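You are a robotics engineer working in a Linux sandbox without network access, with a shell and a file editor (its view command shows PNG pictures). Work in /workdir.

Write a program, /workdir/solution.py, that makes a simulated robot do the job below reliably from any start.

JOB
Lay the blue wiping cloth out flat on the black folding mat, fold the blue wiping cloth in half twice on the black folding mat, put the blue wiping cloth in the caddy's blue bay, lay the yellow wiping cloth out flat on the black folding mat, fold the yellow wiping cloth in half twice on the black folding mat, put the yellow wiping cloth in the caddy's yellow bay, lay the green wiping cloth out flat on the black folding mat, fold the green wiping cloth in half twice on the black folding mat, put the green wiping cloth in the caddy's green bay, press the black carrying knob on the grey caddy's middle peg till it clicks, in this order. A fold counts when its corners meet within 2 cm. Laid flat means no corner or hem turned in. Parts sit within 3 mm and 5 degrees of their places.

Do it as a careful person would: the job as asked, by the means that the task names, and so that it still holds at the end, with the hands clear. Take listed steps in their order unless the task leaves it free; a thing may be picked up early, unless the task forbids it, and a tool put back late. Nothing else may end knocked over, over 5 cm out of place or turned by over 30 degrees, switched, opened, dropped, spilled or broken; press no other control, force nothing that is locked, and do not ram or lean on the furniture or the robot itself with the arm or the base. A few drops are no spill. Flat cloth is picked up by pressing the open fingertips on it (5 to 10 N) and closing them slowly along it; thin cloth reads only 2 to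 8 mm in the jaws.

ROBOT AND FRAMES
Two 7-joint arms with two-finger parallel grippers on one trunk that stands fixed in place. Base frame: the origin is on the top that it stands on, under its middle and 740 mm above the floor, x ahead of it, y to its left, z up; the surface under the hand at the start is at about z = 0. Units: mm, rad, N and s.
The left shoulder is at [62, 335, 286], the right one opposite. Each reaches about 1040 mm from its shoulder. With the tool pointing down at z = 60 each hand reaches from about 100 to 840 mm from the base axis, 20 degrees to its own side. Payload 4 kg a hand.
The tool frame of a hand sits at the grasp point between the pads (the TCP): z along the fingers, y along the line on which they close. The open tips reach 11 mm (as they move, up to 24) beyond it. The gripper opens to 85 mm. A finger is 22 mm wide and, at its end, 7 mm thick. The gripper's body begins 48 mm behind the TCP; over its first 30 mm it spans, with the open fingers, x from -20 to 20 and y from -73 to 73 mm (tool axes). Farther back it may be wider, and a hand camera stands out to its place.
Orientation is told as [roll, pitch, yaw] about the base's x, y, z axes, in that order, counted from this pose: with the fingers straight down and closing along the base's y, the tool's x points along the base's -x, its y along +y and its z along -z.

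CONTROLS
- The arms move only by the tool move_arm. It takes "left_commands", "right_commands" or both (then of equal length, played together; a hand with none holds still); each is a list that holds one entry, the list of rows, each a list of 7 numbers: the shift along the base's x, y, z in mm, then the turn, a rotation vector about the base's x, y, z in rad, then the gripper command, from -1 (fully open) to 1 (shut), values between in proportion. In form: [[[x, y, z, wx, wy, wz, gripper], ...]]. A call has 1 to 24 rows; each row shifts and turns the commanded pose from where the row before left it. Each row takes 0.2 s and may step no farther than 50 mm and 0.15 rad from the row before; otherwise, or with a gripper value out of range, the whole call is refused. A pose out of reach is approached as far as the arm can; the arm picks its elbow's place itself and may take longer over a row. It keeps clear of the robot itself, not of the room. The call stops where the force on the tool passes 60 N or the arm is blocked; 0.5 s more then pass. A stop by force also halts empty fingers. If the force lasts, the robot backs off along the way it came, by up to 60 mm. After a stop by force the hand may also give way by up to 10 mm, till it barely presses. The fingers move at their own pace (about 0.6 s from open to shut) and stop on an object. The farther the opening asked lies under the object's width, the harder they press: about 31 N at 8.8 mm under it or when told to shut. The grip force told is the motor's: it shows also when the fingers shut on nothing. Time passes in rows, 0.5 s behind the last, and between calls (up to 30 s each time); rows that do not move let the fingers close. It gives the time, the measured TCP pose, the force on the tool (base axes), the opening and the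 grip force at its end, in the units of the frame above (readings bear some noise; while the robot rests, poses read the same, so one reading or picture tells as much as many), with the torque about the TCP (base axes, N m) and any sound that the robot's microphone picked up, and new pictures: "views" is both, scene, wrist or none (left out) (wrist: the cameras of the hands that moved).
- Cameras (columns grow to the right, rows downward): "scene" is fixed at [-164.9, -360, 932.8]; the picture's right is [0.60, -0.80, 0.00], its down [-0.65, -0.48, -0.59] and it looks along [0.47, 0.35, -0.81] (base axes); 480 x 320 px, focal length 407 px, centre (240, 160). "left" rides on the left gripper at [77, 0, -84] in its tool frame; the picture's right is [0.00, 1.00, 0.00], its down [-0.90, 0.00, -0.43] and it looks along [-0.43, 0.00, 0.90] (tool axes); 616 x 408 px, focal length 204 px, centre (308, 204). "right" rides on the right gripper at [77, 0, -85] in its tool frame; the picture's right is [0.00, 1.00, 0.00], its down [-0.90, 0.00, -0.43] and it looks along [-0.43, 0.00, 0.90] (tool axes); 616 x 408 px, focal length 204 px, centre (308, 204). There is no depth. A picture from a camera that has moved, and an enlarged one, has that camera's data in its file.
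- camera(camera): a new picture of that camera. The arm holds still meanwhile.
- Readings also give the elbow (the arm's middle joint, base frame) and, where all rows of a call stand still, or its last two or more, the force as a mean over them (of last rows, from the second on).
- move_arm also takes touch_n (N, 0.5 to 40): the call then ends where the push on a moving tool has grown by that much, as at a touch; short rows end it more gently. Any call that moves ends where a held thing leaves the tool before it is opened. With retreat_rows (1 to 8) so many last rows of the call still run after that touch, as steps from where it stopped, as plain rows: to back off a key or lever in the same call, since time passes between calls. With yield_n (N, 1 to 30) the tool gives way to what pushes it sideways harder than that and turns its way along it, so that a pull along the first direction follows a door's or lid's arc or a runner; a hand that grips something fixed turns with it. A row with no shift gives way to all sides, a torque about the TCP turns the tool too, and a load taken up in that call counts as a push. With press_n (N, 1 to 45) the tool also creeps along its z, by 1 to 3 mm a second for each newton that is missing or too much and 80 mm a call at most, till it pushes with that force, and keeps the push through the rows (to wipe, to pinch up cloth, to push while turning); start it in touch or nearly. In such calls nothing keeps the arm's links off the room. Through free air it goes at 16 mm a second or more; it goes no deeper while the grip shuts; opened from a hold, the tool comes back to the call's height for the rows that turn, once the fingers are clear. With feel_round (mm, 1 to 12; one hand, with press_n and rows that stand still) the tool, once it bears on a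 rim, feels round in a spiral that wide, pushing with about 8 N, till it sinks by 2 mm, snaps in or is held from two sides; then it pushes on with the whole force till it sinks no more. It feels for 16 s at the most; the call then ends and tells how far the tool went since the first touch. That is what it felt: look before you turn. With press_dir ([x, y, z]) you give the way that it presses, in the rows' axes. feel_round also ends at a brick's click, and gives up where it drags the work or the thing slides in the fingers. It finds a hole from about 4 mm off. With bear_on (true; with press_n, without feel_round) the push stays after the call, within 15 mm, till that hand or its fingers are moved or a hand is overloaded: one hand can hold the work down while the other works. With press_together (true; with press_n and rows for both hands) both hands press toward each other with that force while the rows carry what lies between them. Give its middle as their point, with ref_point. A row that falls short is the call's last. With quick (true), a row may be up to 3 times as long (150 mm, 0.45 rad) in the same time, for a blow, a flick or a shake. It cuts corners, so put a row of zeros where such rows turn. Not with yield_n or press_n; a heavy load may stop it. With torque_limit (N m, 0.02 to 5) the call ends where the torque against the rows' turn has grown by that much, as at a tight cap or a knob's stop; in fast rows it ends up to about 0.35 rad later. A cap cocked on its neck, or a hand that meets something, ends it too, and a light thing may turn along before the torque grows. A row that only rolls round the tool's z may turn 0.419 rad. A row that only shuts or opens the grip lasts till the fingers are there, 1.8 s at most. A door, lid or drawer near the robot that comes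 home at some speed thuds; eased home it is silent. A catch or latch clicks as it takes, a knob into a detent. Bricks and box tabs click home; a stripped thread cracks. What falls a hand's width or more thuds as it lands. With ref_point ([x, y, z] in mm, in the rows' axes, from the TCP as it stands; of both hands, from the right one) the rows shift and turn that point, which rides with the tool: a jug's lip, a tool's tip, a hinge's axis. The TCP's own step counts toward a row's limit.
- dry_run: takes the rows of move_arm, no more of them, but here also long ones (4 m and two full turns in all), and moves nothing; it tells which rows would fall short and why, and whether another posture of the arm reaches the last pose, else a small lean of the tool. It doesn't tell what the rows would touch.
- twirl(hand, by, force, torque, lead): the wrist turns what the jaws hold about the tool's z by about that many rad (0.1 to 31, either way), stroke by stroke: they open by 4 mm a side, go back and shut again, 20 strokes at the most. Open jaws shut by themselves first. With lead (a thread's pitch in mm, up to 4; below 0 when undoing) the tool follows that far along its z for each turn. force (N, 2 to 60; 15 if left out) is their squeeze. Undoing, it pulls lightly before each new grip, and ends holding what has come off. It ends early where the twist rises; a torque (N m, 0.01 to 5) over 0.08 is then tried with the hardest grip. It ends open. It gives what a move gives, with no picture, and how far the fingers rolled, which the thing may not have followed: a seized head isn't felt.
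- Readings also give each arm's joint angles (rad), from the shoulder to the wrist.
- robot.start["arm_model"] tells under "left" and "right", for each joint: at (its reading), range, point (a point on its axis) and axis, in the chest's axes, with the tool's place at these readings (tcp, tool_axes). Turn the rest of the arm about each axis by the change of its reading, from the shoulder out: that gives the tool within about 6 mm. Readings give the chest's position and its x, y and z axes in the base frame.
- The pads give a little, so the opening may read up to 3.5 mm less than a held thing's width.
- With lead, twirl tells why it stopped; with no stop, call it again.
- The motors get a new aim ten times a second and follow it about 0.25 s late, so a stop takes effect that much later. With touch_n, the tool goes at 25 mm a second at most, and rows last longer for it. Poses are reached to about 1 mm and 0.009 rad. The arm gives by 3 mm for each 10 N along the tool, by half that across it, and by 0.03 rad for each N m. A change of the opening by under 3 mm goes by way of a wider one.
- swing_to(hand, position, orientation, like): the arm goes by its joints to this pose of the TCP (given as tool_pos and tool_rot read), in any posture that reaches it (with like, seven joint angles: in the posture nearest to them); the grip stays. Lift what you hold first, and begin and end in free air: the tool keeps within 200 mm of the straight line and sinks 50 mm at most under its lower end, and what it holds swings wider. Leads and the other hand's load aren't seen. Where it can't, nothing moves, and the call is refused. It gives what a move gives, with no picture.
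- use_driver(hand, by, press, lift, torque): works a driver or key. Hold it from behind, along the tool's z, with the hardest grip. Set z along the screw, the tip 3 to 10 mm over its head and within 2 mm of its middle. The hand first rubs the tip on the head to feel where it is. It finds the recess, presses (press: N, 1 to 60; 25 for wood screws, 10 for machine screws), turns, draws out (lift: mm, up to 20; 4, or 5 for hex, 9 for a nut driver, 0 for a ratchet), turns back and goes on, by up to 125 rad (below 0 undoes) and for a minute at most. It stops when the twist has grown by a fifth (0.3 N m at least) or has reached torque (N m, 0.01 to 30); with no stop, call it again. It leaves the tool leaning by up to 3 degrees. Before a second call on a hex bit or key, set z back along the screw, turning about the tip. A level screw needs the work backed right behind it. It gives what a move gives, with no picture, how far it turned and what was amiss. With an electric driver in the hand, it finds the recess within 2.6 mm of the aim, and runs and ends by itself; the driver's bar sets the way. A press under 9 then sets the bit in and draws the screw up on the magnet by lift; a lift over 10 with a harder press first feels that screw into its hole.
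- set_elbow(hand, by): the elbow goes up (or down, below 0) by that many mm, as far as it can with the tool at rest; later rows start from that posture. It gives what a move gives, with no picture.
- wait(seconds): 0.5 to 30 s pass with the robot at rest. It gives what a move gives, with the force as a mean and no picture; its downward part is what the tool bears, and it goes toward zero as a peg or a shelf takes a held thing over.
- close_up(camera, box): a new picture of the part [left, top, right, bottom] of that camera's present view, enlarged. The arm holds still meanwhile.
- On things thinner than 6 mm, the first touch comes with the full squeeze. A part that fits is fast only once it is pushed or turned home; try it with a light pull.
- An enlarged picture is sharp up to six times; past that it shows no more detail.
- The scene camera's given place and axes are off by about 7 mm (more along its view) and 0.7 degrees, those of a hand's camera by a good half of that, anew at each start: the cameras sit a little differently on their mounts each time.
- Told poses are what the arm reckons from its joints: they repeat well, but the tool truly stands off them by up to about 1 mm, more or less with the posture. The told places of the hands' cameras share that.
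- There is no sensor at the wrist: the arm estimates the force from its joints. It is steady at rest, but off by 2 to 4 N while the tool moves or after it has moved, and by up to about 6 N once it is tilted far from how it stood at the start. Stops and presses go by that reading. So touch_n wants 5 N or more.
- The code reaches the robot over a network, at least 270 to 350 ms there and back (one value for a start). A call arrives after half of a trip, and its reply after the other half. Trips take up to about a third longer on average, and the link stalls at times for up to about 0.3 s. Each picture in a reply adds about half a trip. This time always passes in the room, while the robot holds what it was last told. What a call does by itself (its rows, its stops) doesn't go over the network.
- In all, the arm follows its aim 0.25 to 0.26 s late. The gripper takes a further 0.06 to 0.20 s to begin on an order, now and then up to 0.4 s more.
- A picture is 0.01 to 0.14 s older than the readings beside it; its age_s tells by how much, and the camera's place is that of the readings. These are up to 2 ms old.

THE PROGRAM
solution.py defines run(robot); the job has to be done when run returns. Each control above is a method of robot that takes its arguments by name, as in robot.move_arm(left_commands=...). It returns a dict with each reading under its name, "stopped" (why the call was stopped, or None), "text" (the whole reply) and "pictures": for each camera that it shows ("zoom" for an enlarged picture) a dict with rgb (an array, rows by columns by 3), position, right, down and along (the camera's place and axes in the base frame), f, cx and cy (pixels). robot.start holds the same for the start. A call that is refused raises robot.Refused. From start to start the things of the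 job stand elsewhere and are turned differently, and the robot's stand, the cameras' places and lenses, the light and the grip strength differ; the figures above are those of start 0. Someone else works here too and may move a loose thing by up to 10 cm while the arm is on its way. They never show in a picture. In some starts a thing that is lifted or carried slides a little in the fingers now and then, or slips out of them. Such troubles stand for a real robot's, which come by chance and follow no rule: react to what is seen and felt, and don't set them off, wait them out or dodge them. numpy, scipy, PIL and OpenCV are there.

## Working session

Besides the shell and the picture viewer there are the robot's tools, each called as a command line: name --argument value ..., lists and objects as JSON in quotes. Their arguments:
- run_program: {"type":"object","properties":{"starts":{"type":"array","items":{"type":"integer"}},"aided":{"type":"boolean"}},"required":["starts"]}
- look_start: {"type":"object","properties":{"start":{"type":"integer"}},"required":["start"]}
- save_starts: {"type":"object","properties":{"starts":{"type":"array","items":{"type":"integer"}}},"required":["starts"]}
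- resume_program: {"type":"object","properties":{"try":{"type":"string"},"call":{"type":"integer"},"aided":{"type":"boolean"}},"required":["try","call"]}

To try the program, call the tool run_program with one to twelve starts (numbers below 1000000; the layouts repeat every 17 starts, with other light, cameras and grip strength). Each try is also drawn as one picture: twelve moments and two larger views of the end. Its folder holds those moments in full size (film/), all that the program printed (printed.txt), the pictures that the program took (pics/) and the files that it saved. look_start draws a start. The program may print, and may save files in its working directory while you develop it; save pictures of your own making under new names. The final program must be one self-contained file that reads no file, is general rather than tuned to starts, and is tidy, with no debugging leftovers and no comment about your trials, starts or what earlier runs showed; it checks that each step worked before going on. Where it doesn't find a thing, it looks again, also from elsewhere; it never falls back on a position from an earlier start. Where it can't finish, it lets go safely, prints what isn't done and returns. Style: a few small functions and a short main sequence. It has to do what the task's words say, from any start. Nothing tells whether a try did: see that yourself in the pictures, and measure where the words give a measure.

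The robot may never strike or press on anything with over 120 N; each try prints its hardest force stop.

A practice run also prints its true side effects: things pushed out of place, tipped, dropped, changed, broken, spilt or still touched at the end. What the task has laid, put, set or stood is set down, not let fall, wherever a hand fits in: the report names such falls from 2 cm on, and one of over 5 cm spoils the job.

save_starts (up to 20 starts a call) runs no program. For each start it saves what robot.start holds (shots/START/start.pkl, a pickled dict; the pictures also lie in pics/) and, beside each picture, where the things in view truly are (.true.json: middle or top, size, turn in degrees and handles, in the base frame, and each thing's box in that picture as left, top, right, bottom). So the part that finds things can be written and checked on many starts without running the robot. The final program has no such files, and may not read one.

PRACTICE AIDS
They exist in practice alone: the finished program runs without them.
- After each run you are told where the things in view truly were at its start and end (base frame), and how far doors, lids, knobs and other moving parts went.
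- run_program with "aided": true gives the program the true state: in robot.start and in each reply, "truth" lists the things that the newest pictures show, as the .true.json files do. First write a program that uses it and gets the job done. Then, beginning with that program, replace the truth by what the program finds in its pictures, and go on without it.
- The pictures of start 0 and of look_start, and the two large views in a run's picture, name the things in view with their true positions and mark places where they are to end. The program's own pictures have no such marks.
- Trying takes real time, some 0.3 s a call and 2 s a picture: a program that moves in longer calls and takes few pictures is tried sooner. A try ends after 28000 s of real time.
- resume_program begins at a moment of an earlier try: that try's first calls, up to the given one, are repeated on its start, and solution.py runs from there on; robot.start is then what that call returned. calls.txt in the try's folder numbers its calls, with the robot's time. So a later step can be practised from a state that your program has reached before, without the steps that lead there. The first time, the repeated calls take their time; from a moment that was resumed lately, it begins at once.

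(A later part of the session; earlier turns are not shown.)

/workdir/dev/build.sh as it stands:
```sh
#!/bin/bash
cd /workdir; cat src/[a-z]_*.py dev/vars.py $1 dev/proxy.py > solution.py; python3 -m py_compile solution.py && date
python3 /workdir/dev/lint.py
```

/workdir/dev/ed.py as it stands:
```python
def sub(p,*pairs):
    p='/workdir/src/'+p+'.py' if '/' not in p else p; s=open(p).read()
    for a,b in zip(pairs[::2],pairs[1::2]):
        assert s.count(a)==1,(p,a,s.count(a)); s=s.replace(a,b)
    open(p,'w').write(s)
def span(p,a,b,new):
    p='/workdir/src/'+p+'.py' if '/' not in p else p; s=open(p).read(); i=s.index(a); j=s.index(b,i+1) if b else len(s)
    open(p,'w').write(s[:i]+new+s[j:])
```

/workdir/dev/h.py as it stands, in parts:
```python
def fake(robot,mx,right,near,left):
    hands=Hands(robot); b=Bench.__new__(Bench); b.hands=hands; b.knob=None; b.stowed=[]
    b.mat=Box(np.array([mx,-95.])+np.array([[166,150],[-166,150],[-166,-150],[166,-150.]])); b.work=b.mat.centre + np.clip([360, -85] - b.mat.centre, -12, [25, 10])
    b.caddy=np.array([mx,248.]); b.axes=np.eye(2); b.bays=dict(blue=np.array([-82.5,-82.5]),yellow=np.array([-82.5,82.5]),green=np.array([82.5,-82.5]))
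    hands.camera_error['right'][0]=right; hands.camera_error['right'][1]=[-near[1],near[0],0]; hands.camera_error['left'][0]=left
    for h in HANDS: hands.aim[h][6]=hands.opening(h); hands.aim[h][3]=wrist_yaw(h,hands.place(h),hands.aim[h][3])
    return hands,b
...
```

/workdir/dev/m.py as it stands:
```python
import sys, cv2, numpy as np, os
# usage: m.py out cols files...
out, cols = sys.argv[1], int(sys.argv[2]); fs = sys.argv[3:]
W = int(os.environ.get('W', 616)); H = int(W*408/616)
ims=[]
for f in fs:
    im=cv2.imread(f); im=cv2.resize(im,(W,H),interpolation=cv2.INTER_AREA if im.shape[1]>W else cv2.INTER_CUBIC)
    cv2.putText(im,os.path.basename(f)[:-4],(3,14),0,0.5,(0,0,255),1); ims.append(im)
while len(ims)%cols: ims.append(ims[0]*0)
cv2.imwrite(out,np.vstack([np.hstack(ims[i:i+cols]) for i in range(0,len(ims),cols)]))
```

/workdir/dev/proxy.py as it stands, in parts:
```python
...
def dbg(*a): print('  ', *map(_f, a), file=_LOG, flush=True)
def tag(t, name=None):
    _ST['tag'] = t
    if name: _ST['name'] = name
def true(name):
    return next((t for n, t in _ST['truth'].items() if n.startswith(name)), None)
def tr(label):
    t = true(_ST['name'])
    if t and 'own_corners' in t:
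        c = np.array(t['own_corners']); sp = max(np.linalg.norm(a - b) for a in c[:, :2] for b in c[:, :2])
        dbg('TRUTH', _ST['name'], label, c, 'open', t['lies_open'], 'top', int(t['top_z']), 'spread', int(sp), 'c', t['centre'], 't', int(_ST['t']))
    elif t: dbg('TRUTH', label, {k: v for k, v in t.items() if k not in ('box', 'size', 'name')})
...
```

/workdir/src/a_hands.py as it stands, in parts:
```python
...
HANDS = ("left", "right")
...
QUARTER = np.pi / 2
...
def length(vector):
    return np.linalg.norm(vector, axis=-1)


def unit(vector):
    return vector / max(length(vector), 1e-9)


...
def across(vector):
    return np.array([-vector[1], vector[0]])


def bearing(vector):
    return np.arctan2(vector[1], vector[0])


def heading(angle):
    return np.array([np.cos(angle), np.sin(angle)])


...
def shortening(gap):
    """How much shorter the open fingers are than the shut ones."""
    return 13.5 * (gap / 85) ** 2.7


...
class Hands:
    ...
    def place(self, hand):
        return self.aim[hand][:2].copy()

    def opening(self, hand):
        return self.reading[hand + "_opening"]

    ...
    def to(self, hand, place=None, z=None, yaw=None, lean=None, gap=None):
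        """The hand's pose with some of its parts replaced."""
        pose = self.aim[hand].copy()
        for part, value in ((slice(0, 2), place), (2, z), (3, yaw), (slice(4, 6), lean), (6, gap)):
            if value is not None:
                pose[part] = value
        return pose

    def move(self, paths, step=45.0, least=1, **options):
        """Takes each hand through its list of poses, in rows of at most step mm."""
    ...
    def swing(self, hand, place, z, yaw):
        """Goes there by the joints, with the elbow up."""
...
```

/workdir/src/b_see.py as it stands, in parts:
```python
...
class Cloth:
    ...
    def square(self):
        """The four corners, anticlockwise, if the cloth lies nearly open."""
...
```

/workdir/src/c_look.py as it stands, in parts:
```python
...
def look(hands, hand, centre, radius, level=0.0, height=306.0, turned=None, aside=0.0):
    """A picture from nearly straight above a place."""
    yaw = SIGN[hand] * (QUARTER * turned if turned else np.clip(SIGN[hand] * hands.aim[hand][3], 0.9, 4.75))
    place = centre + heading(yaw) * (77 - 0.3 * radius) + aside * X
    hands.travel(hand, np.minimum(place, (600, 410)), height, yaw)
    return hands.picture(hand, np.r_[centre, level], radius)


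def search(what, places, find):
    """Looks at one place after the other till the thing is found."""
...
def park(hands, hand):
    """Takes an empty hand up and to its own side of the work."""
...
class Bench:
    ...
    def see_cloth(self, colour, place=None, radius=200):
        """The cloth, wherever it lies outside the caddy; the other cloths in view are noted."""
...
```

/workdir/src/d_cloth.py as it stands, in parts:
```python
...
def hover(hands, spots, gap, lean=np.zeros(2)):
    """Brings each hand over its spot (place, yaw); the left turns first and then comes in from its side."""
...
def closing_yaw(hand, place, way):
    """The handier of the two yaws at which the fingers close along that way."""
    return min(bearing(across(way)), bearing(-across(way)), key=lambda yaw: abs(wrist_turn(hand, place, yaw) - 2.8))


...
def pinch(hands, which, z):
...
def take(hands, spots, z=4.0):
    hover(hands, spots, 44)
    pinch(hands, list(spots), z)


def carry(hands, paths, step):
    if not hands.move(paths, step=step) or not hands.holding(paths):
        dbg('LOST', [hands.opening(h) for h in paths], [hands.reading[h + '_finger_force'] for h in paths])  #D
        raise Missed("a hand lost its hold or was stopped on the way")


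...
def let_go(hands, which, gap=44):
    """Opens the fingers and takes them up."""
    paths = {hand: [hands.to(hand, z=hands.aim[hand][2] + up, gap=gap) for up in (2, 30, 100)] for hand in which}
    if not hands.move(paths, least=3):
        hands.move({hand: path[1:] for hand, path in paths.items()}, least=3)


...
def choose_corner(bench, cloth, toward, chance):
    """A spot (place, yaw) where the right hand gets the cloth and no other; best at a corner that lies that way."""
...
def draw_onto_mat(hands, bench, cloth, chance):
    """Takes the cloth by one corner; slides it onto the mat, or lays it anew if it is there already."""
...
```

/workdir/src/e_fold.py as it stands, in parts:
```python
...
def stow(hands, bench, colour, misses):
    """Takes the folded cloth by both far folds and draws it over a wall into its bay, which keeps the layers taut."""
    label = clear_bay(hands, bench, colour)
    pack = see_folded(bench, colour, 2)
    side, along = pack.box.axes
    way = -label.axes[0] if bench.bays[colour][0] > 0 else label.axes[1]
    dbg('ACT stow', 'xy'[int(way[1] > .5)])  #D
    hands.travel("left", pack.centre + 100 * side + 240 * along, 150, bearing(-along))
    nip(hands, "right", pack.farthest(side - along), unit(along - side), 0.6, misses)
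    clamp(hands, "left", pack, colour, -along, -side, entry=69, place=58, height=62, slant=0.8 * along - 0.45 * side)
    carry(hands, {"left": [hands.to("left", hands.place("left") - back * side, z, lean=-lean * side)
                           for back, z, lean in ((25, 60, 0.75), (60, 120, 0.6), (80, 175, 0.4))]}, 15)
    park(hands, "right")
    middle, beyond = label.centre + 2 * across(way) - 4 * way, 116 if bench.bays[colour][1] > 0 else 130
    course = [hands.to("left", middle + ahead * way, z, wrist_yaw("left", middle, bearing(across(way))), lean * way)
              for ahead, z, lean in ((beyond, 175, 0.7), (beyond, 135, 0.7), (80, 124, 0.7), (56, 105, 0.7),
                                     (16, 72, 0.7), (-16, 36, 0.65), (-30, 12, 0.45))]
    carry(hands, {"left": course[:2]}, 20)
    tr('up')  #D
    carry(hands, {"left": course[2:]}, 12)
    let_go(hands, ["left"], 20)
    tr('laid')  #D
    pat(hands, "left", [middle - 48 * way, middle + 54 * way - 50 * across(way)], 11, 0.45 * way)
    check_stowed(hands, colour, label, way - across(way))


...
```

View /workdir/v/a.png

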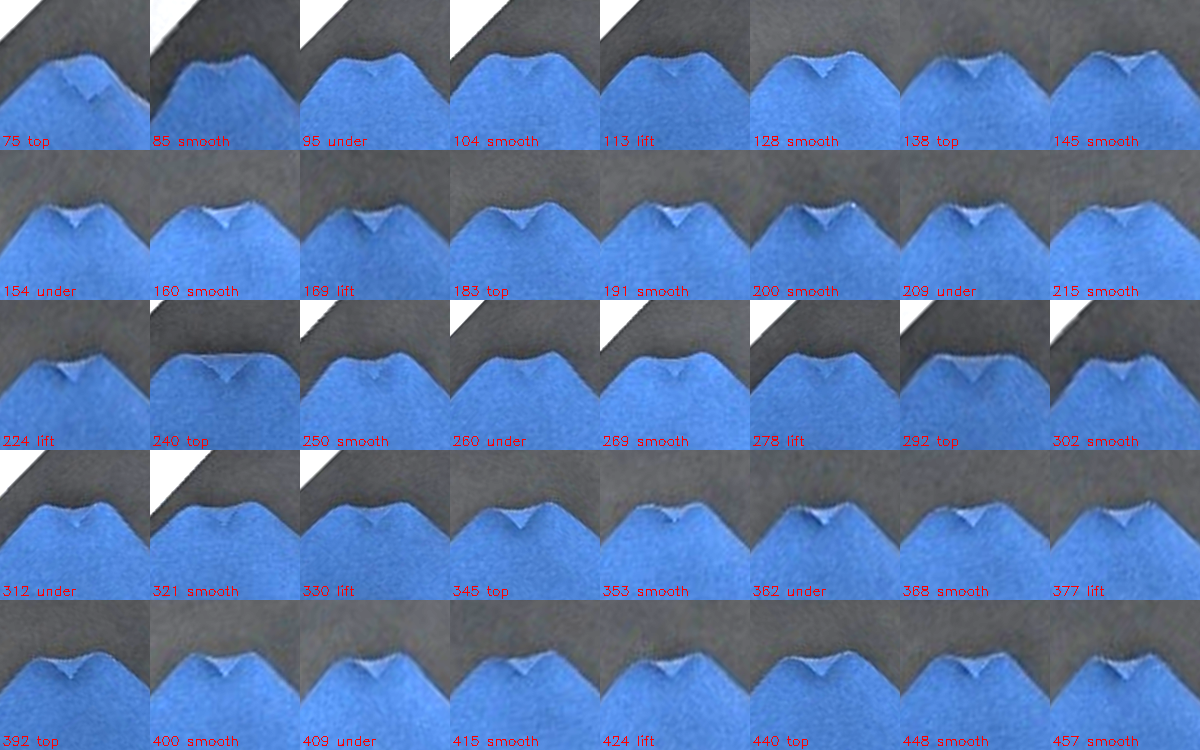

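```bash
cd /workdir && cat > /tmp/e.py <<'E'
exec(open('dev/ed.py').read())
sub('e_fold','''    carry(hands, {"left": [hands.to("left", hands.place("left") - back * side, z, lean=-lean * side)
                           for back, z, lean in ((25, 60, 0.75), (60, 120, 0.6), (80, 175, 0.4))]}, 15)
    park(hands, "right")
''','''    park(hands, "right")
    carry(hands, {"left": [hands.to("left", hands.place("left") - back * side, z, lean=-lean * side)
                           for back, z, lean in ((25, 60, 0.75), (60, 120, 0.6), (80, 175, 0.4))]}, 15)
''')
E
python3 /tmp/e.py
cat dev/h.py > dev/e106.py; cat >> dev/e106.py <<'E'
import os
def kn(hands,hand,gaps,F,z=4.0,drift=np.zeros(2)):
    steps = [hands.aim[hand][6]] * 4
    for gap in gaps + gaps[-1:]: steps += [*np.linspace(steps[-1], gap, round(abs(gap - steps[-1]) / 5) + 1)[1:], gap]
    heights = z - np.maximum(shortening(np.array(steps)) - min(steps[0], 2), 0)
    hands.move({hand: [hands.to(hand, z=heights[0] + up) for up in (20, 0)]}, step=35, least=2)
    p=hands.place(hand)
    hands.move({hand: [hands.to(hand, p + gap * drift + row % 2 * 1.5 * heading(hands.aim[hand][3]), heights[row], gap=gap) for row, gap in enumerate(steps)]}, press_n=F)
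    dbg('OPEN',hands.opening(hand))
def near(hands,p,name):
    tag(name); look(hands,'right',p,28,height=100); tag('')
def joint(hands,b):
    y,g=true('yellow wip'),true('green wip'); J=np.array(y['own_corners'][2][:2],float)
    tag('far'); look(hands,'right',J,200); y,g=true('yellow wip'),true('green wip'); J=np.array(y['own_corners'][2][:2],float)
    d=length(J-g['own_corners'][0][:2]); dbg('JOINT',y['own_corners'][2],g['own_corners'][0],int(d)); near(hands,J,'j')
    if d>90: raise TimeoutError
    return J,unit(np.array(g['centre'][:2])-y['centre'][:2])
def tangle(robot):
    hands,b=fake(robot,360,0,[0,0],0); b.others={}; ch=np.random.default_rng(0)
    m=re.search(r'start(\d+)',os.getcwd()); k=(int(m[1])//17)%12 if m else int(_RNG.integers(12)); dbg('VAR',k,os.getcwd())
    hands.swing("left", np.array([420.0, 220.0]), 280, QUARTER); hands.swing("right", np.array([400.0, -300.0]), 306, -QUARTER)
    look(hands,'right',np.array([400.,-360]),200)
    if k<6:
        F,off=((7,0),(15,0),(30,0),(7,-12),(15,-12),(30,-12))[k]
        for a in (0,.9,-.9):
            J,d=joint(hands,b); e=heading(bearing(d)+a); p=J+off*d
            hover(hands,{'right':(p,closing_yaw('right',p,e))},0); kn(hands,'right',[70],F); hands.move({'right':[hands.to('right',z=100)]})
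        joint(hands,b); draw_onto_mat(hands,b,b.see_cloth('yellow',np.array([280.,-380])),ch); joint(hands,b)
    else:
        J,d=joint(hands,b); take(hands,{'right':(np.array([245.,-295]),-QUARTER)},3)
        carry(hands,{'right':[hands.to('right',z=60),hands.to('right',[330,50],60),hands.to('right',[330,55],12)]},25); let_go(hands,['right'])
        for rep in range(3):
            J,d=joint(hands,b); g=b.see_cloth('green',J-100*Y); spot=choose_corner(b,g,-3*Y,ch)
            if spot[0][1]>J[1]-150: dbg('too near'); break
            p=J+(0,-10,8)[rep]*d
            hover(hands,{'right':spot,'left':(p,np.pi if k!=11 else QUARTER*3)},44); pinch(hands,['right'],3)
            if k<10:
                hands.move({'left':[hands.to('left',z=z,gap=0) for z in(90,40,12)]},least=3)
                hands.move({'left':[hands.to('left')]},least=10,press_n=(6,14,25,40)[k-6],bear_on=True)
            else: pinch(hands,['left'],4)
            p0=hands.place('right')
            hands.move({'right':[hands.to('right',p0-20*Y,30),hands.to('right',p0-170*Y,30)]},step=9,touch_n=25)
            hands.move({'right':[hands.to('right',hands.place('right')+10*Y,15)]}); let_go(hands,HANDS)
            park(hands,'left'); J,d=joint(hands,b)
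            if J[1]<-215:
                y=b.see_cloth('yellow'); take(hands,{'right':choose_corner(b,y,3*Y,ch)},3)
                carry(hands,{'right':[hands.to('right',z=60),hands.to('right',[330,50],60),hands.to('right',[330,55],12)]},25); let_go(hands,['right'])
def ear(robot):
    hands,b=fake(robot,360,RE,NE,LE); b.others={}; tag('','blue wip')
    def see(name):
        c=b.see_cloth('blue'); k=max(c.square(),key=lambda k:k.missing); dbg('EAR',name,k.feat,k.sharp); tr('e'); near(hands,k.front,name)
        if k.sharp: raise TimeoutError
        return k.front,k.inward
    h='right'; f,i=see('start')
    for name in CURES:
        kind,F=name.split('_'); F=int(F)
        if kind=='sweep': p=f+26*i; hover(hands,{h:(p,closing_yaw(h,p,i))},0,-.05*i); kn(hands,h,[45],F,drift=-i/2)
        if kind=='split': p=f+7*i; hover(hands,{h:(p,closing_yaw(h,p,i))},0); kn(hands,h,[40],F)
        if kind=='spread': p=f+2*i; hover(hands,{h:(p,closing_yaw(h,p,across(i)))},0); kn(hands,h,[45],F)
        if kind in('hemA','hemB'):
            e=heading(bearing(i)+(.9 if kind=='hemA' else -.9)); p=f+6*i+24*e; hover(hands,{h:(p,closing_yaw(h,p,e))},0,-.05*e); kn(hands,h,[50],F,drift=-e/2)
        if kind=='pinch': p=f+6*i; hover(hands,{h:(p,closing_yaw(h,p,i))},32); kn(hands,h,[0,0,0,0,36],F)
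        if kind=='cross': p=f+2*i; hover(hands,{h:(p,closing_yaw(h,p,across(i)))},44); kn(hands,h,[0,0,0,0,44],F)
        hands.move({h:[hands.to(h,z=100)]}); f,i=see(name)
def _run(robot): (ear if robot.start['t']>1 else tangle)(robot)
CURES='split_7 sweep_18 spread_10 hemA_10 hemB_10 cross_7 pinch_7 split_20'.split()
E
grep "CALIB\|NEAR" runs/105_start84/log.txt; grep -n "^85\b\|^ *85[ :.]" runs/105_start84/calls.txt | cut -c1-100
python3 - <<'E'
import re
L=open('/workdir/runs/105_start84/log.txt').read()
c=[eval(x) for x in re.findall(r'CALIB \w+ (\[.*\])',L)]; n=eval(re.search(r'NEAR (\[.*?\])',L)[1])
open('/workdir/dev/e106.py','a').write(f'RE,NE,LE={c[0][2:]},{n},{c[1][2:]}\n')
E
dev/build.sh dev/e106.py
```

```text
   CALIB right [358.4, -94.1, 6.5, 1.4, 1.0]
   NEAR [1,3] [523,55]
   CALIB left [360.3, 248.4, -4.4, -2.5, 2.7]
85:85 236.1 s close_up
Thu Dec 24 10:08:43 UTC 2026
```

run_program --starts '[2046,2063,2080,2097,2114,2148,2165,2182,2216,2233]' --aided true

```text
start 2046: the program ran to its end; ended at 99 s after 45 calls; force stops 0; side effects: none; picture: runs/106_start2046/film.png
truly, at the start (base frame, mm): blue wiping cloth middle [374.0, -57.0, 20.0], its own corners [[415.0, 31.0, 3.0], [406.0, -72.0, 3.0], [375.0, -175.0, 3.0], [318.0, -11.0, 22.0]], 32% lying open; black folding mat top [360.0, -95.0, 2.0], turned -90.0 degrees; caddy's blue bay top [278.0, 165.0, 4.0], turned -90.0 degrees; yellow wiping cloth middle [275.0, -389.0, 15.0], its own corners [[225.0, -398.0, 25.0], [237.0, -458.0, 1.0], [407.0, -368.0, 4.0], [226.0, -275.0, 5.0]], 43% lying open; caddy's yellow bay top [278.0, 330.0, 4.0], turned -90.0 degrees; green wiping cloth middle [492.0, -421.0, 14.0], its own corners [[391.0, -338.0, 1.0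], [535.0, -395.0, 1.0], [592.0, -435.0, 1.0], [520.0, -530.0, 7.0]], 40% lying open; caddy's green bay top [443.0, 165.0, 4.0], turned -90.0 degrees; black carrying knob middle [474.0, 357.0, 29.0], turned -14.0 degrees; hairnet box middle [670.0, -460.0, 35.0], turned -87.0 degrees; hand paste tin middle [670.0, -260.0, 30.0], turned -90.0 degrees; grey caddy middle [360.0, 248.0, 27.0], turned -90.0 degrees; glove box middle [670.0, 140.0, 30.0], turned -93.0 degrees; swab box middle [670.0, -70.0, 23.0], turned -91.0 degrees
truly, at the end (base frame, mm): blue wiping cloth middle [386.0, -8.0, 12.0], its own corners [[438.0, 53.0, 3.0], [440.0, -81.0, 3.0], [386.0, -93.0, 3.0], [362.0, 69.0, 37.0]], 30% lying open; black folding mat top [360.0, -95.0, 2.0], turned -90.0 degrees; caddy's blue bay top [278.0, 165.0, 4.0], turned -90.0 degrees; yellow wiping cloth middle [339.0, -80.0, 16.0], its own corners [[248.0, -170.0, 3.0], [337.0, -199.0, 7.0], [415.0, -66.0, 28.0], [307.0, 17.0, 11.0]], 45% lying open; caddy's yellow bay top [278.0, 330.0, 4.0], turned -90.0 degrees; green wiping cloth middle [424.0, -193.0, 12.0], its own corners [[414.0, -43.0, 16.0], [474.0, -210.0, 21.0], [452.0, -310.0, 1.0], [331.0, -252.0, 9.0]], 41% lying open; caddy's green bay top [443.0, 165.0, 4.0], turned -90.0 degrees; black carrying knob middle [474.0, 357.0, 29.0], turned -14.0 degrees; grey caddy middle [360.0, 248.0, 27.0], turned -90.0 degrees; swab box middle [670.0, -70.0, 23.0], turned -91.0 degrees; glove box middle [670.0, 140.0, 30.0], turned -93.0 degrees; hand paste tin middle [670.0, -260.0, 30.0], turned -90.0 degrees

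start 2063: the program ran to its end; ended at 96 s after 45 calls; force stops 0; side effects: none; picture: runs/106_start2063/film.png
truly, at the start (base frame, mm): blue wiping cloth middle [374.0, -57.0, 20.0], its own corners [[415.0, 31.0, 3.0], [406.0, -72.0, 3.0], [375.0, -175.0, 3.0], [318.0, -11.0, 22.0]], 32% lying open; black folding mat top [360.0, -95.0, 2.0], turned -90.0 degrees; caddy's blue bay top [278.0, 165.0, 4.0], turned -90.0 degrees; yellow wiping cloth middle [275.0, -389.0, 15.0], its own corners [[225.0, -398.0, 25.0], [237.0, -458.0, 1.0], [407.0, -368.0, 4.0], [226.0, -275.0, 5.0]], 43% lying open; caddy's yellow bay top [278.0, 330.0, 4.0], turned -90.0 degrees; green wiping cloth middle [492.0, -421.0, 14.0], its own corners [[391.0, -338.0, 1.0], [535.0, -395.0, 1.0], [592.0, -435.0, 1.0], [520.0, -530.0, 7.0]], 40% lying open; caddy's green bay top [443.0, 165.0, 4.0], turned -90.0 degrees; black carrying knob middle [474.0, 357.0, 29.0], turned -14.0 degrees; hand paste tin middle [670.0, -260.0, 30.0], turned -90.0 degrees; grey caddy middle [360.0, 248.0, 27.0], turned -90.0 degrees; hairnet box middle [670.0, -460.0, 35.0], turned -87.0 degrees; swab box middle [670.0, -70.0, 23.0], turned -91.0 degrees; glove box middle [670.0, 140.0, 30.0], turned -93.0 degrees
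truly, at the end (base frame, mm): blue wiping cloth middle [383.0, -19.0, 13.0], its own corners [[430.0, 33.0, 3.0], [410.0, -57.0, 3.0], [371.0, -127.0, 3.0], [380.0, 80.0, 19.0]], 28% lying open; black folding mat top [360.0, -95.0, 2.0], turned -90.0 degrees; caddy's blue bay top [278.0, 165.0, 4.0], turned -90.0 degrees; yellow wiping cloth middle [354.0, -86.0, 16.0], its own corners [[243.0, -151.0, 3.0], [348.0, -224.0, 3.0], [432.0, -101.0, 4.0], [353.0, 56.0, 15.0]], 53% lying open; caddy's yellow bay top [278.0, 330.0, 4.0], turned -90.0 degrees; green wiping cloth middle [446.0, -236.0, 14.0], its own corners [[458.0, -84.0, 3.0], [514.0, -268.0, 1.0], [469.0, -351.0, 1.0], [344.0, -291.0, 7.0]], 47% lying open; caddy's green bay top [443.0, 165.0, 4.0], turned -90.0 degrees; black carrying knob middle [474.0, 357.0, 29.0], turned -14.0 degrees; grey caddy middle [360.0, 248.0, 27.0], turned -90.0 degrees; swab box middle [670.0, -70.0, 23.0], turned -91.0 degrees; hand paste tin middle [670.0, -260.0, 30.0], turned -90.0 degrees; glove box middle [670.0, 140.0, 30.0], turned -93.0 degrees

start 2080: the program ran to its end; ended at 91 s after 45 calls; force stops 0; side effects: none; picture: runs/106_start2080/film.png
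truly, at the start (base frame, mm): blue wiping cloth middle [374.0, -57.0, 20.0], its own corners [[415.0, 31.0, 3.0], [406.0, -72.0, 3.0], [375.0, -175.0, 3.0], [318.0, -11.0, 22.0]], 32% lying open; black folding mat top [360.0, -95.0, 2.0], turned -90.0 degrees; caddy's blue bay top [278.0, 165.0, 4.0], turned -90.0 degrees; yellow wiping cloth middle [275.0, -389.0, 15.0], its own corners [[225.0, -398.0, 25.0], [237.0, -458.0, 1.0], [407.0, -368.0, 4.0], [226.0, -275.0, 5.0]], 43% lying open; caddy's yellow bay top [278.0, 330.0, 4.0], turned -90.0 degrees; green wiping cloth middle [492.0, -421.0, 14.0], its own corners [[391.0, -338.0, 1.0], [535.0, -395.0, 1.0], [592.0, -435.0, 1.0], [520.0, -530.0, 7.0]], 40% lying open; caddy's green bay top [443.0, 165.0, 4.0], turned -90.0 degrees; black carrying knob middle [474.0, 357.0, 29.0], turned -14.0 degrees; glove box middle [670.0, 140.0, 30.0], turned -93.0 degrees; grey caddy middle [360.0, 248.0, 27.0], turned -90.0 degrees; hand paste tin middle [670.0, -260.0, 30.0], turned -90.0 degrees; swab box middle [670.0, -70.0, 23.0], turned -91.0 degrees; hairnet box middle [670.0, -460.0, 35.0], turned -87.0 degrees
truly, at the end (base frame, mm): blue wiping cloth middle [388.0, -33.0, 13.0], its own corners [[412.0, 31.0, 3.0], [409.0, -66.0, 3.0], [379.0, -139.0, 3.0], [402.0, 35.0, 3.0]], 26% lying open; black folding mat top [360.0, -95.0, 2.0], turned -90.0 degrees; caddy's blue bay top [278.0, 165.0, 4.0], turned -90.0 degrees; yellow wiping cloth middle [340.0, -118.0, 14.0], its own corners [[270.0, -142.0, 4.0], [260.0, -245.0, 3.0], [459.0, -175.0, 22.0], [372.0, 7.0, 29.0]], 62% lying open; caddy's yellow bay top [278.0, 330.0, 4.0], turned -90.0 degrees; green wiping cloth middle [479.0, -298.0, 12.0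], its own corners [[462.0, -147.0, 4.0], [542.0, -291.0, 1.0], [511.0, -414.0, 1.0], [387.0, -370.0, 8.0]], 44% lying open; caddy's green bay top [443.0, 165.0, 4.0], turned -90.0 degrees; black carrying knob middle [474.0, 357.0, 29.0], turned -14.0 degrees; grey caddy middle [360.0, 248.0, 27.0], turned -90.0 degrees; hand paste tin middle [670.0, -260.0, 30.0], turned -90.0 degrees; swab box middle [670.0, -70.0, 23.0], turned -91.0 degrees; glove box middle [670.0, 140.0, 30.0], turned -93.0 degrees; hairnet box middle [670.0, -460.0, 35.0], turned -87.0 degrees

start 2097: the program ran to its end; ended at 99 s after 45 calls; force stops 0; side effects: none; picture: runs/106_start2097/film.png
truly, at the start (base frame, mm): blue wiping cloth middle [374.0, -57.0, 20.0], its own corners [[415.0, 31.0, 3.0], [406.0, -72.0, 3.0], [375.0, -175.0, 3.0], [318.0, -11.0, 22.0]], 32% lying open; black folding mat top [360.0, -95.0, 2.0], turned -90.0 degrees; caddy's blue bay top [278.0, 165.0, 4.0], turned -90.0 degrees; yellow wiping cloth middle [275.0, -389.0, 15.0], its own corners [[225.0, -398.0, 25.0], [237.0, -458.0, 1.0], [407.0, -368.0, 4.0], [226.0, -275.0, 5.0]], 43% lying open; caddy's yellow bay top [278.0, 330.0, 4.0], turned -90.0 degrees; green wiping cloth middle [492.0, -421.0, 14.0], its own corners [[391.0, -338.0, 1.0], [535.0, -395.0, 1.0], [592.0, -435.0, 1.0], [520.0, -530.0, 7.0]], 40% lying open; caddy's green bay top [443.0, 165.0, 4.0], turned -90.0 degrees; black carrying knob middle [474.0, 357.0, 29.0], turned -14.0 degrees; hairnet box middle [670.0, -460.0, 35.0], turned -87.0 degrees; hand paste tin middle [670.0, -260.0, 30.0], turned -90.0 degrees; glove box middle [670.0, 140.0, 30.0], turned -93.0 degrees; swab box middle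 [670.0, -70.0, 23.0], turned -91.0 degrees; grey caddy middle [360.0, 248.0, 27.0], turned -90.0 degrees
truly, at the end (base frame, mm): blue wiping cloth middle [393.0, -41.0, 14.0], its own corners [[416.0, 22.0, 3.0], [416.0, -71.0, 3.0], [380.0, -144.0, 9.0], [410.0, 32.0, 3.0]], 25% lying open; black folding mat top [360.0, -95.0, 2.0], turned -90.0 degrees; caddy's blue bay top [278.0, 165.0, 4.0], turned -90.0 degrees; yellow wiping cloth middle [355.0, -104.0, 18.0], its own corners [[285.0, -123.0, 3.0], [269.0, -224.0, 3.0], [455.0, -163.0, 16.0], [377.0, 19.0, 4.0]], 54% lying open; caddy's yellow bay top [278.0, 330.0, 4.0], turned -90.0 degrees; green wiping cloth middle [468.0, -288.0, 12.0], its own corners [[465.0, -136.0, 3.0], [530.0, -290.0, 1.0], [500.0, -403.0, 1.0], [373.0, -355.0, 8.0]], 45% lying open; caddy's green bay top [443.0, 165.0, 4.0], turned -90.0 degrees; black carrying knob middle [474.0, 357.0, 29.0], turned -14.0 degrees; grey caddy middle [360.0, 248.0, 27.0], turned -90.0 degrees; hand paste tin middle [670.0, -260.0, 30.0], turned -90.0 degrees; swab box middle [670.0, -70.0, 23.0], turned -91.0 degrees; glove box middle [670.0, 140.0, 30.0], turned -93.0 degrees; hairnet box middle [670.0, -460.0, 35.0], turned -87.0 degrees

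start 2114: the program ran to its end; ended at 84 s after 39 calls; force stops 0; side effects: wc yellow is still touched; picture: runs/106_start2114/film.png
truly, at the start (base frame, mm): blue wiping cloth middle [374.0, -57.0, 20.0], its own corners [[415.0, 31.0, 3.0], [406.0, -72.0, 3.0], [375.0, -175.0, 3.0], [318.0, -11.0, 22.0]], 32% lying open; black folding mat top [360.0, -95.0, 2.0], turned -90.0 degrees; caddy's blue bay top [278.0, 165.0, 4.0], turned -90.0 degrees; yellow wiping cloth middle [275.0, -389.0, 15.0], its own corners [[225.0, -398.0, 25.0], [237.0, -458.0, 1.0], [407.0, -368.0, 4.0], [226.0, -275.0, 5.0]], 43% lying open; caddy's yellow bay top [278.0, 330.0, 4.0], turned -90.0 degrees; green wiping cloth middle [492.0, -421.0, 14.0], its own corners [[391.0, -338.0, 1.0], [535.0, -395.0, 1.0], [592.0, -435.0, 1.0], [520.0, -530.0, 7.0]], 40% lying open; caddy's green bay top [443.0, 165.0, 4.0], turned -90.0 degrees; black carrying knob middle [474.0, 357.0, 29.0], turned -14.0 degrees; glove box middle [670.0, 140.0, 30.0], turned -93.0 degrees; hand paste tin middle [670.0, -260.0, 30.0], turned -90.0 degrees; swab box middle [670.0, -70.0, 23.0], turned -91.0 degrees; hairnet box middle [670.0, -460.0, 35.0], turned -87.0 degrees; grey caddy middle [360.0, 248.0, 27.0], turned -90.0 degrees
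truly, at the end (base frame, mm): blue wiping cloth middle [374.0, -57.0, 20.0], its own corners [[415.0, 31.0, 3.0], [406.0, -72.0, 3.0], [375.0, -175.0, 3.0], [318.0, -11.0, 22.0]], 32% lying open; black folding mat top [360.0, -95.0, 2.0], turned -90.0 degrees; yellow wiping cloth middle [278.0, -388.0, 14.0], its own corners [[227.0, -401.0, 23.0], [235.0, -459.0, 1.0], [407.0, -357.0, 7.0], [220.0, -292.0, 1.0]], 43% lying open; caddy's yellow bay top [278.0, 330.0, 4.0], turned -90.0 degrees; green wiping cloth middle [489.0, -415.0, 13.0], its own corners [[389.0, -327.0, 1.0], [532.0, -391.0, 1.0], [590.0, -431.0, 1.0], [503.0, -528.0, 8.0]], 42% lying open; caddy's green bay top [443.0, 165.0, 4.0], turned -90.0 degrees; black carrying knob middle [474.0, 357.0, 29.0], turned -14.0 degrees; grey caddy middle [360.0, 248.0, 27.0], turned -90.0 degrees; glove box middle [670.0, 140.0, 30.0], turned -93.0 degrees; hand paste tin middle [670.0, -260.0, 30.0], turned -90.0 degrees
^^^^^^^^
  File "solution.py", line 800, in draw_onto_mat
    take(hands, {"right": (place, yaw)}, 3)
    ~~~~^^^^^^^^^^^^^^^^^^^^^^^^^^^^^^^^^^^
  File "solution.py", line 618, in take
    pinch(hands, list(spots), z)
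    ~~~~~^^^^^^^^^^^^^^^^^^^^^^^
  File "solution.py", line 613, in pinch
    raise Missed("the fingers did not get the cloth")
<run_path>.Missed: the fingers did not get the cloth

start 2148: the program ran to its end; ended at 22 s after 11 calls; force stops 0; side effects: wc yellow is still touched; picture: runs/106_start2148/film.png
truly, at the start (base frame, mm): blue wiping cloth middle [374.0, -57.0, 20.0], its own corners [[415.0, 31.0, 3.0], [406.0, -72.0, 3.0], [375.0, -175.0, 3.0], [318.0, -11.0, 22.0]], 32% lying open; black folding mat top [360.0, -95.0, 2.0], turned -90.0 degrees; caddy's blue bay top [278.0, 165.0, 4.0], turned -90.0 degrees; yellow wiping cloth middle [275.0, -389.0, 15.0], its own corners [[225.0, -398.0, 25.0], [237.0, -458.0, 1.0], [407.0, -368.0, 4.0], [226.0, -275.0, 5.0]], 43% lying open; caddy's yellow bay top [278.0, 330.0, 4.0], turned -90.0 degrees; green wiping cloth middle [492.0, -421.0, 14.0], its own corners [[391.0, -338.0, 1.0], [535.0, -395.0, 1.0], [592.0, -435.0, 1.0], [520.0, -530.0, 7.0]], 40% lying open; caddy's green bay top [443.0, 165.0, 4.0], turned -90.0 degrees; black carrying knob middle [474.0, 357.0, 29.0], turned -14.0 degrees; glove box middle [670.0, 140.0, 30.0], turned -93.0 degrees; swab box middle [670.0, -70.0, 23.0], turned -91.0 degrees; hand paste tin middle [670.0, -260.0, 30.0], turned -90.0 degrees; grey caddy middle [360.0, 248.0, 27.0], turned -90.0 degrees; hairnet box middle [670.0, -460.0, 35.0], turned -87.0 degrees
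truly, at the end (base frame, mm): blue wiping cloth middle [374.0, -57.0, 20.0], its own corners [[415.0, 31.0, 3.0], [406.0, -72.0, 3.0], [375.0, -175.0, 3.0], [318.0, -11.0, 22.0]], 32% lying open; caddy's blue bay top [278.0, 165.0, 4.0], turned -90.0 degrees; yellow wiping cloth middle [272.0, -389.0, 14.0], its own corners [[224.0, -400.0, 26.0], [237.0, -458.0, 1.0], [407.0, -368.0, 4.0], [205.0, -281.0, 6.0]], 45% lying open; caddy's yellow bay top [278.0, 330.0, 4.0], turned -90.0 degrees; green wiping cloth middle [492.0, -421.0, 14.0], its own corners [[391.0, -338.0, 1.0], [535.0, -395.0, 1.0], [592.0, -435.0, 1.0], [520.0, -530.0, 7.0]], 40% lying open; caddy's green bay top [443.0, 165.0, 4.0], turned -90.0 degrees; black carrying knob middle [474.0, 357.0, 29.0], turned -14.0 degrees; grey caddy middle [360.0, 248.0, 27.0], turned -90.0 degrees; glove box middle [670.0, 140.0, 30.0], turned -93.0 degrees; hand paste tin middle [670.0, -260.0, 30.0], turned -90.0 degrees
nds,b); take(hands,{'right':(np.array([245.,-295]),-QUARTER)},3)
                        ~~~~^^^^^^^^^^^^^^^^^^^^^^^^^^^^^^^^^^^^^^^^^^^^^^^^^^^^
  File "solution.py", line 618, in take
    pinch(hands, list(spots), z)
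    ~~~~~^^^^^^^^^^^^^^^^^^^^^^^
  File "solution.py", line 613, in pinch
    raise Missed("the fingers did not get the cloth")
<run_path>.Missed: the fingers did not get the cloth

start 2165: the program ran to its end; ended at 24 s after 11 calls; force stops 0; side effects: wc yellow is still touched; picture: runs/106_start2165/film.png
truly, at the start (base frame, mm): blue wiping cloth middle [374.0, -57.0, 20.0], its own corners [[415.0, 31.0, 3.0], [406.0, -72.0, 3.0], [375.0, -175.0, 3.0], [318.0, -11.0, 22.0]], 32% lying open; black folding mat top [360.0, -95.0, 2.0], turned -90.0 degrees; caddy's blue bay top [278.0, 165.0, 4.0], turned -90.0 degrees; yellow wiping cloth middle [275.0, -389.0, 15.0], its own corners [[225.0, -398.0, 25.0], [237.0, -458.0, 1.0], [407.0, -368.0, 4.0], [226.0, -275.0, 5.0]], 43% lying open; caddy's yellow bay top [278.0, 330.0, 4.0], turned -90.0 degrees; green wiping cloth middle [492.0, -421.0, 14.0], its own corners [[391.0, -338.0, 1.0], [535.0, -395.0, 1.0], [592.0, -435.0, 1.0], [520.0, -530.0, 7.0]], 40% lying open; caddy's green bay top [443.0, 165.0, 4.0], turned -90.0 degrees; black carrying knob middle [474.0, 357.0, 29.0], turned -14.0 degrees; glove box middle [670.0, 140.0, 30.0], turned -93.0 degrees; swab box middle [670.0, -70.0, 23.0], turned -91.0 degrees; grey caddy middle [360.0, 248.0, 27.0], turned -90.0 degrees; hairnet box middle [670.0, -460.0, 35.0], turned -87.0 degrees; hand paste tin middle [670.0, -260.0, 30.0], turned -90.0 degrees
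truly, at the end (base frame, mm): blue wiping cloth middle [374.0, -57.0, 20.0], its own corners [[415.0, 31.0, 3.0], [406.0, -72.0, 3.0], [375.0, -175.0, 3.0], [318.0, -11.0, 22.0]], 32% lying open; black folding mat top [360.0, -95.0, 2.0], turned -90.0 degrees; caddy's blue bay top [278.0, 165.0, 4.0], turned -90.0 degrees; yellow wiping cloth middle [272.0, -389.0, 14.0], its own corners [[224.0, -400.0, 26.0], [237.0, -458.0, 1.0], [407.0, -368.0, 4.0], [201.0, -282.0, 4.0]], 45% lying open; caddy's yellow bay top [278.0, 330.0, 4.0], turned -90.0 degrees; green wiping cloth middle [492.0, -421.0, 14.0], its own corners [[391.0, -338.0, 1.0], [535.0, -395.0, 1.0], [592.0, -435.0, 1.0], [520.0, -530.0, 7.0]], 40% lying open; caddy's green bay top [443.0, 165.0, 4.0], turned -90.0 degrees; black carrying knob middle [474.0, 357.0, 29.0], turned -14.0 degrees; grey caddy middle [360.0, 248.0, 27.0], turned -90.0 degrees; glove box middle [670.0, 140.0, 30.0], turned -93.0 degrees; hand paste tin middle [670.0, -260.0, 30.0], turned -90.0 degrees
nds,b); take(hands,{'right':(np.array([245.,-295]),-QUARTER)},3)
                        ~~~~^^^^^^^^^^^^^^^^^^^^^^^^^^^^^^^^^^^^^^^^^^^^^^^^^^^^
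  File "solution.py", line 618, in take
    pinch(hands, list(spots), z)
    ~~~~~^^^^^^^^^^^^^^^^^^^^^^^
  File "solution.py", line 613, in pinch
    raise Missed("the fingers did not get the cloth")
<run_path>.Missed: the fingers did not get the cloth

start 2182: the program ran to its end; ended at 23 s after 11 calls; force stops 0; side effects: wc yellow is still touched; picture: runs/106_start2182/film.png
truly, at the start (base frame, mm): blue wiping cloth middle [374.0, -57.0, 20.0], its own corners [[415.0, 31.0, 3.0], [406.0, -72.0, 3.0], [375.0, -175.0, 3.0], [318.0, -11.0, 22.0]], 32% lying open; black folding mat top [360.0, -95.0, 2.0], turned -90.0 degrees; caddy's blue bay top [278.0, 165.0, 4.0], turned -90.0 degrees; yellow wiping cloth middle [275.0, -389.0, 15.0], its own corners [[225.0, -398.0, 25.0], [237.0, -458.0, 1.0], [407.0, -368.0, 4.0], [226.0, -275.0, 5.0]], 43% lying open; caddy's yellow bay top [278.0, 330.0, 4.0], turned -90.0 degrees; green wiping cloth middle [492.0, -421.0, 14.0], its own corners [[391.0, -338.0, 1.0], [535.0, -395.0, 1.0], [592.0, -435.0, 1.0], [520.0, -530.0, 7.0]], 40% lying open; caddy's green bay top [443.0, 165.0, 4.0], turned -90.0 degrees; black carrying knob middle [474.0, 357.0, 29.0], turned -14.0 degrees; glove box middle [670.0, 140.0, 30.0], turned -93.0 degrees; hand paste tin middle [670.0, -260.0, 30.0], turned -90.0 degrees; swab box middle [670.0, -70.0, 23.0], turned -91.0 degrees; hairnet box middle [670.0, -460.0, 35.0], turned -87.0 degrees; grey caddy middle [360.0, 248.0, 27.0], turned -90.0 degrees
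truly, at the end (base frame, mm): blue wiping cloth middle [374.0, -57.0, 20.0], its own corners [[415.0, 31.0, 3.0], [406.0, -72.0, 3.0], [375.0, -175.0, 3.0], [318.0, -11.0, 22.0]], 32% lying open; black folding mat top [360.0, -95.0, 2.0], turned -90.0 degrees; caddy's blue bay top [278.0, 165.0, 4.0], turned -90.0 degrees; yellow wiping cloth middle [272.0, -389.0, 14.0], its own corners [[223.0, -400.0, 26.0], [237.0, -458.0, 1.0], [407.0, -368.0, 4.0], [200.0, -281.0, 3.0]], 46% lying open; caddy's yellow bay top [278.0, 330.0, 4.0], turned -90.0 degrees; green wiping cloth middle [492.0, -421.0, 14.0], its own corners [[391.0, -338.0, 1.0], [535.0, -395.0, 1.0], [592.0, -435.0, 1.0], [520.0, -530.0, 7.0]], 40% lying open; caddy's green bay top [443.0, 165.0, 4.0], turned -90.0 degrees; black carrying knob middle [474.0, 357.0, 29.0], turned -14.0 degrees; grey caddy middle [360.0, 248.0, 27.0], turned -90.0 degrees; glove box middle [670.0, 140.0, 30.0], turned -93.0 degrees; hand paste tin middle [670.0, -260.0, 30.0], turned -90.0 degrees
nds,b); take(hands,{'right':(np.array([245.,-295]),-QUARTER)},3)
                        ~~~~^^^^^^^^^^^^^^^^^^^^^^^^^^^^^^^^^^^^^^^^^^^^^^^^^^^^
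  File "solution.py", line 618, in take
    pinch(hands, list(spots), z)
    ~~~~~^^^^^^^^^^^^^^^^^^^^^^^
  File "solution.py", line 613, in pinch
    raise Missed("the fingers did not get the cloth")
<run_path>.Missed: the fingers did not get the cloth

start 2216: the program ran to its end; ended at 22 s after 11 calls; force stops 0; side effects: wc yellow is still touched; picture: runs/106_start2216/film.png
truly, at the start (base frame, mm): blue wiping cloth middle [374.0, -57.0, 20.0], its own corners [[415.0, 31.0, 3.0], [406.0, -72.0, 3.0], [375.0, -175.0, 3.0], [318.0, -11.0, 22.0]], 32% lying open; black folding mat top [360.0, -95.0, 2.0], turned -90.0 degrees; caddy's blue bay top [278.0, 166.0, 4.0], turned -90.0 degrees; yellow wiping cloth middle [275.0, -389.0, 15.0], its own corners [[225.0, -398.0, 25.0], [237.0, -458.0, 1.0], [407.0, -368.0, 4.0], [226.0, -275.0, 5.0]], 43% lying open; caddy's yellow bay top [278.0, 331.0, 4.0], turned -90.0 degrees; green wiping cloth middle [492.0, -421.0, 14.0], its own corners [[391.0, -338.0, 1.0], [535.0, -394.0, 1.0], [592.0, -435.0, 1.0], [520.0, -530.0, 7.0]], 40% lying open; caddy's green bay top [443.0, 166.0, 4.0], turned -90.0 degrees; black carrying knob middle [474.0, 357.0, 29.0], turned -14.0 degrees; grey caddy middle [360.0, 248.0, 27.0], turned -90.0 degrees; glove box middle [670.0, 140.0, 30.0], turned -93.0 degrees; swab box middle [670.0, -70.0, 23.0], turned -91.0 degrees; hand paste tin middle [670.0, -260.0, 30.0], turned -90.0 degrees
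truly, at the end (base frame, mm): blue wiping cloth middle [374.0, -57.0, 20.0], its own corners [[415.0, 31.0, 3.0], [406.0, -72.0, 3.0], [375.0, -175.0, 3.0], [318.0, -11.0, 22.0]], 32% lying open; black folding mat top [360.0, -95.0, 2.0], turned -90.0 degrees; caddy's blue bay top [278.0, 166.0, 4.0], turned -90.0 degrees; yellow wiping cloth middle [272.0, -389.0, 14.0], its own corners [[225.0, -400.0, 26.0], [237.0, -458.0, 1.0], [407.0, -368.0, 4.0], [201.0, -283.0, 4.0]], 45% lying open; caddy's yellow bay top [278.0, 331.0, 4.0], turned -90.0 degrees; green wiping cloth middle [492.0, -421.0, 14.0], its own corners [[391.0, -338.0, 1.0], [535.0, -394.0, 1.0], [592.0, -435.0, 1.0], [520.0, -530.0, 7.0]], 40% lying open; caddy's green bay top [443.0, 166.0, 4.0], turned -90.0 degrees; black carrying knob middle [474.0, 357.0, 29.0], turned -14.0 degrees; grey caddy middle [360.0, 248.0, 27.0], turned -90.0 degrees; glove box middle [670.0, 140.0, 30.0], turned -93.0 degrees; hand paste tin middle [670.0, -260.0, 30.0], turned -90.0 degrees
nds,b); take(hands,{'right':(np.array([245.,-295]),-QUARTER)},3)
                        ~~~~^^^^^^^^^^^^^^^^^^^^^^^^^^^^^^^^^^^^^^^^^^^^^^^^^^^^
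  File "solution.py", line 618, in take
    pinch(hands, list(spots), z)
    ~~~~~^^^^^^^^^^^^^^^^^^^^^^^
  File "solution.py", line 613, in pinch
    raise Missed("the fingers did not get the cloth")
<run_path>.Missed: the fingers did not get the cloth

start 2233: the program ran to its end; ended at 23 s after 11 calls; force stops 0; side effects: wc yellow is still touched; picture: runs/106_start2233/film.png
truly, at the start (base frame, mm): blue wiping cloth middle [374.0, -57.0, 20.0], its own corners [[415.0, 31.0, 3.0], [406.0, -72.0, 3.0], [375.0, -175.0, 3.0], [318.0, -11.0, 22.0]], 32% lying open; black folding mat top [360.0, -95.0, 2.0], turned -90.0 degrees; caddy's blue bay top [278.0, 166.0, 4.0], turned -90.0 degrees; yellow wiping cloth middle [275.0, -389.0, 15.0], its own corners [[225.0, -398.0, 25.0], [237.0, -458.0, 1.0], [407.0, -368.0, 4.0], [226.0, -275.0, 5.0]], 43% lying open; caddy's yellow bay top [278.0, 331.0, 4.0], turned -90.0 degrees; green wiping cloth middle [492.0, -421.0, 14.0], its own corners [[391.0, -338.0, 1.0], [535.0, -394.0, 1.0], [592.0, -435.0, 1.0], [520.0, -530.0, 7.0]], 40% lying open; caddy's green bay top [443.0, 166.0, 4.0], turned -90.0 degrees; black carrying knob middle [474.0, 357.0, 29.0], turned -14.0 degrees; glove box middle [670.0, 140.0, 30.0], turned -93.0 degrees; swab box middle [670.0, -70.0, 23.0], turned -91.0 degrees; grey caddy middle [360.0, 248.0, 27.0], turned -90.0 degrees; hand paste tin middle [670.0, -260.0, 30.0], turned -90.0 degrees
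truly, at the end (base frame, mm): blue wiping cloth middle [374.0, -57.0, 20.0], its own corners [[415.0, 31.0, 3.0], [406.0, -72.0, 3.0], [375.0, -175.0, 3.0], [318.0, -11.0, 22.0]], 32% lying open; black folding mat top [360.0, -95.0, 2.0], turned -90.0 degrees; caddy's blue bay top [278.0, 166.0, 4.0], turned -90.0 degrees; yellow wiping cloth middle [272.0, -389.0, 14.0], its own corners [[224.0, -400.0, 26.0], [237.0, -458.0, 1.0], [407.0, -368.0, 4.0], [200.0, -284.0, 4.0]], 45% lying open; caddy's yellow bay top [278.0, 331.0, 4.0], turned -90.0 degrees; green wiping cloth middle [492.0, -421.0, 14.0], its own corners [[391.0, -338.0, 1.0], [535.0, -394.0, 1.0], [592.0, -435.0, 1.0], [520.0, -530.0, 7.0]], 40% lying open; caddy's green bay top [443.0, 166.0, 4.0], turned -90.0 degrees; black carrying knob middle [474.0, 357.0, 29.0], turned -14.0 degrees; grey caddy middle [360.0, 248.0, 27.0], turned -90.0 degrees; glove box middle [670.0, 140.0, 30.0], turned -93.0 degrees; hand paste tin middle [670.0, -260.0, 30.0], turned -90.0 degrees
nds,b); take(hands,{'right':(np.array([245.,-295]),-QUARTER)},3)
                        ~~~~^^^^^^^^^^^^^^^^^^^^^^^^^^^^^^^^^^^^^^^^^^^^^^^^^^^^
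  File "solution.py", line 618, in take
    pinch(hands, list(spots), z)
    ~~~~~^^^^^^^^^^^^^^^^^^^^^^^
  File "solution.py", line 613, in pinch
    raise Missed("the fingers did not get the cloth")
<run_path>.Missed: the fingers did not get the cloth
```

resume_program --try "105_start84" --call 85 --aided true

```text
start 84: the program ran to its end; ended at 282 s after 22 calls; force stops 0; side effects: none; picture: runs/107_start84/film.png
truly, at the start (base frame, mm): blue wiping cloth middle [382.0, -69.0, 17.0], its own corners [[461.0, -6.0, 3.0], [442.0, -111.0, 3.0], [359.0, -199.0, 3.0], [341.0, -18.0, 3.0]], 43% lying open; black folding mat top [360.0, -95.0, 2.0], turned -90.0 degrees; caddy's blue bay top [278.0, 165.0, 4.0], turned -90.0 degrees; yellow wiping cloth middle [256.0, -346.0, 16.0], its own corners [[209.0, -352.0, 18.0], [220.0, -447.0, 1.0], [360.0, -290.0, 1.0], [189.0, -246.0, 3.0]], 41% lying open; caddy's yellow bay top [278.0, 330.0, 4.0], turned -90.0 degrees; green wiping cloth middle [494.0, -443.0, 16.0], its own corners [[365.0, -417.0, 2.0], [513.0, -388.0, 1.0], [582.0, -390.0, 1.0], [530.0, -519.0, 1.0]], 38% lying open; caddy's green bay top [443.0, 165.0, 4.0], turned -90.0 degrees; black carrying knob middle [377.0, 332.0, 29.0], turned 37.0 degrees; grey caddy middle [360.0, 248.0, 27.0], turned -90.0 degrees; glove box middle [670.0, 140.0, 30.0], turned -93.0 degrees; swab box middle [670.0, -70.0, 23.0], turned -91.0 degrees; hairnet box middle [670.0, -460.0, 35.0], turned -87.0 degrees; hand paste tin middle [670.0, -260.0, 30.0], turned -90.0 degrees
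truly, at the end (base frame, mm): blue wiping cloth middle [379.0, -75.0, 4.0], its own corners [[256.0, 46.0, 3.0], [493.0, 38.0, 19.0], [500.0, -195.0, 13.0], [260.0, -194.0, 3.0]], 95% lying open; black folding mat top [360.0, -95.0, 2.0], turned -90.0 degrees; caddy's blue bay top [278.0, 165.0, 4.0], turned -90.0 degrees; yellow wiping cloth middle [256.0, -346.0, 16.0], its own corners [[209.0, -352.0, 18.0], [220.0, -447.0, 1.0], [360.0, -290.0, 1.0], [189.0, -246.0, 3.0]], 41% lying open; caddy's yellow bay top [278.0, 330.0, 4.0], turned -90.0 degrees; green wiping cloth middle [494.0, -443.0, 16.0], its own corners [[365.0, -417.0, 2.0], [513.0, -388.0, 1.0], [582.0, -390.0, 1.0], [530.0, -519.0, 1.0]], 38% lying open; caddy's green bay top [443.0, 165.0, 4.0], turned -90.0 degrees; black carrying knob middle [377.0, 332.0, 29.0], turned 37.0 degrees; swab box middle [670.0, -70.0, 23.0], turned -91.0 degrees; glove box middle [670.0, 140.0, 30.0], turned -93.0 degrees; grey caddy middle [360.0, 248.0, 27.0], turned -90.0 degrees; hand paste tin middle [670.0, -260.0, 30.0], turned -90.0 degrees
```

```bash
cd /workdir; grep "EAR\|OPEN\|EXC" runs/107_start84/log.txt; grep -h "JOINT\|OPEN" runs/106_start2080/log.txt; W=330 python3 dev/m.py v/a.png 4 $(ls runs/107_start84/c*.jpg | grep -v "_.jpg") runs/106_start2046/c*_j.jpg runs/106_start2080/c*_j.jpg
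```

```text
   EAR start [124,1,7,11] False
   OPEN 40.70
   EAR split_7 [134,0,24,28] False
   OPEN 47.60
   EAR sweep_18 [104,2,4,2] True
   JOINT [407,-368,4] [391,-338,1] 34
   OPEN 75.20
   JOINT [400,-370,4] [391,-340,12] 31
   OPEN 78.70
   JOINT [400,-371,4] [383,-340,1] 35
   OPEN 81.60
   JOINT [401,-367,5] [384,-336,1] 35
   JOINT [459,-175,22] [462,-147,4] 28
```

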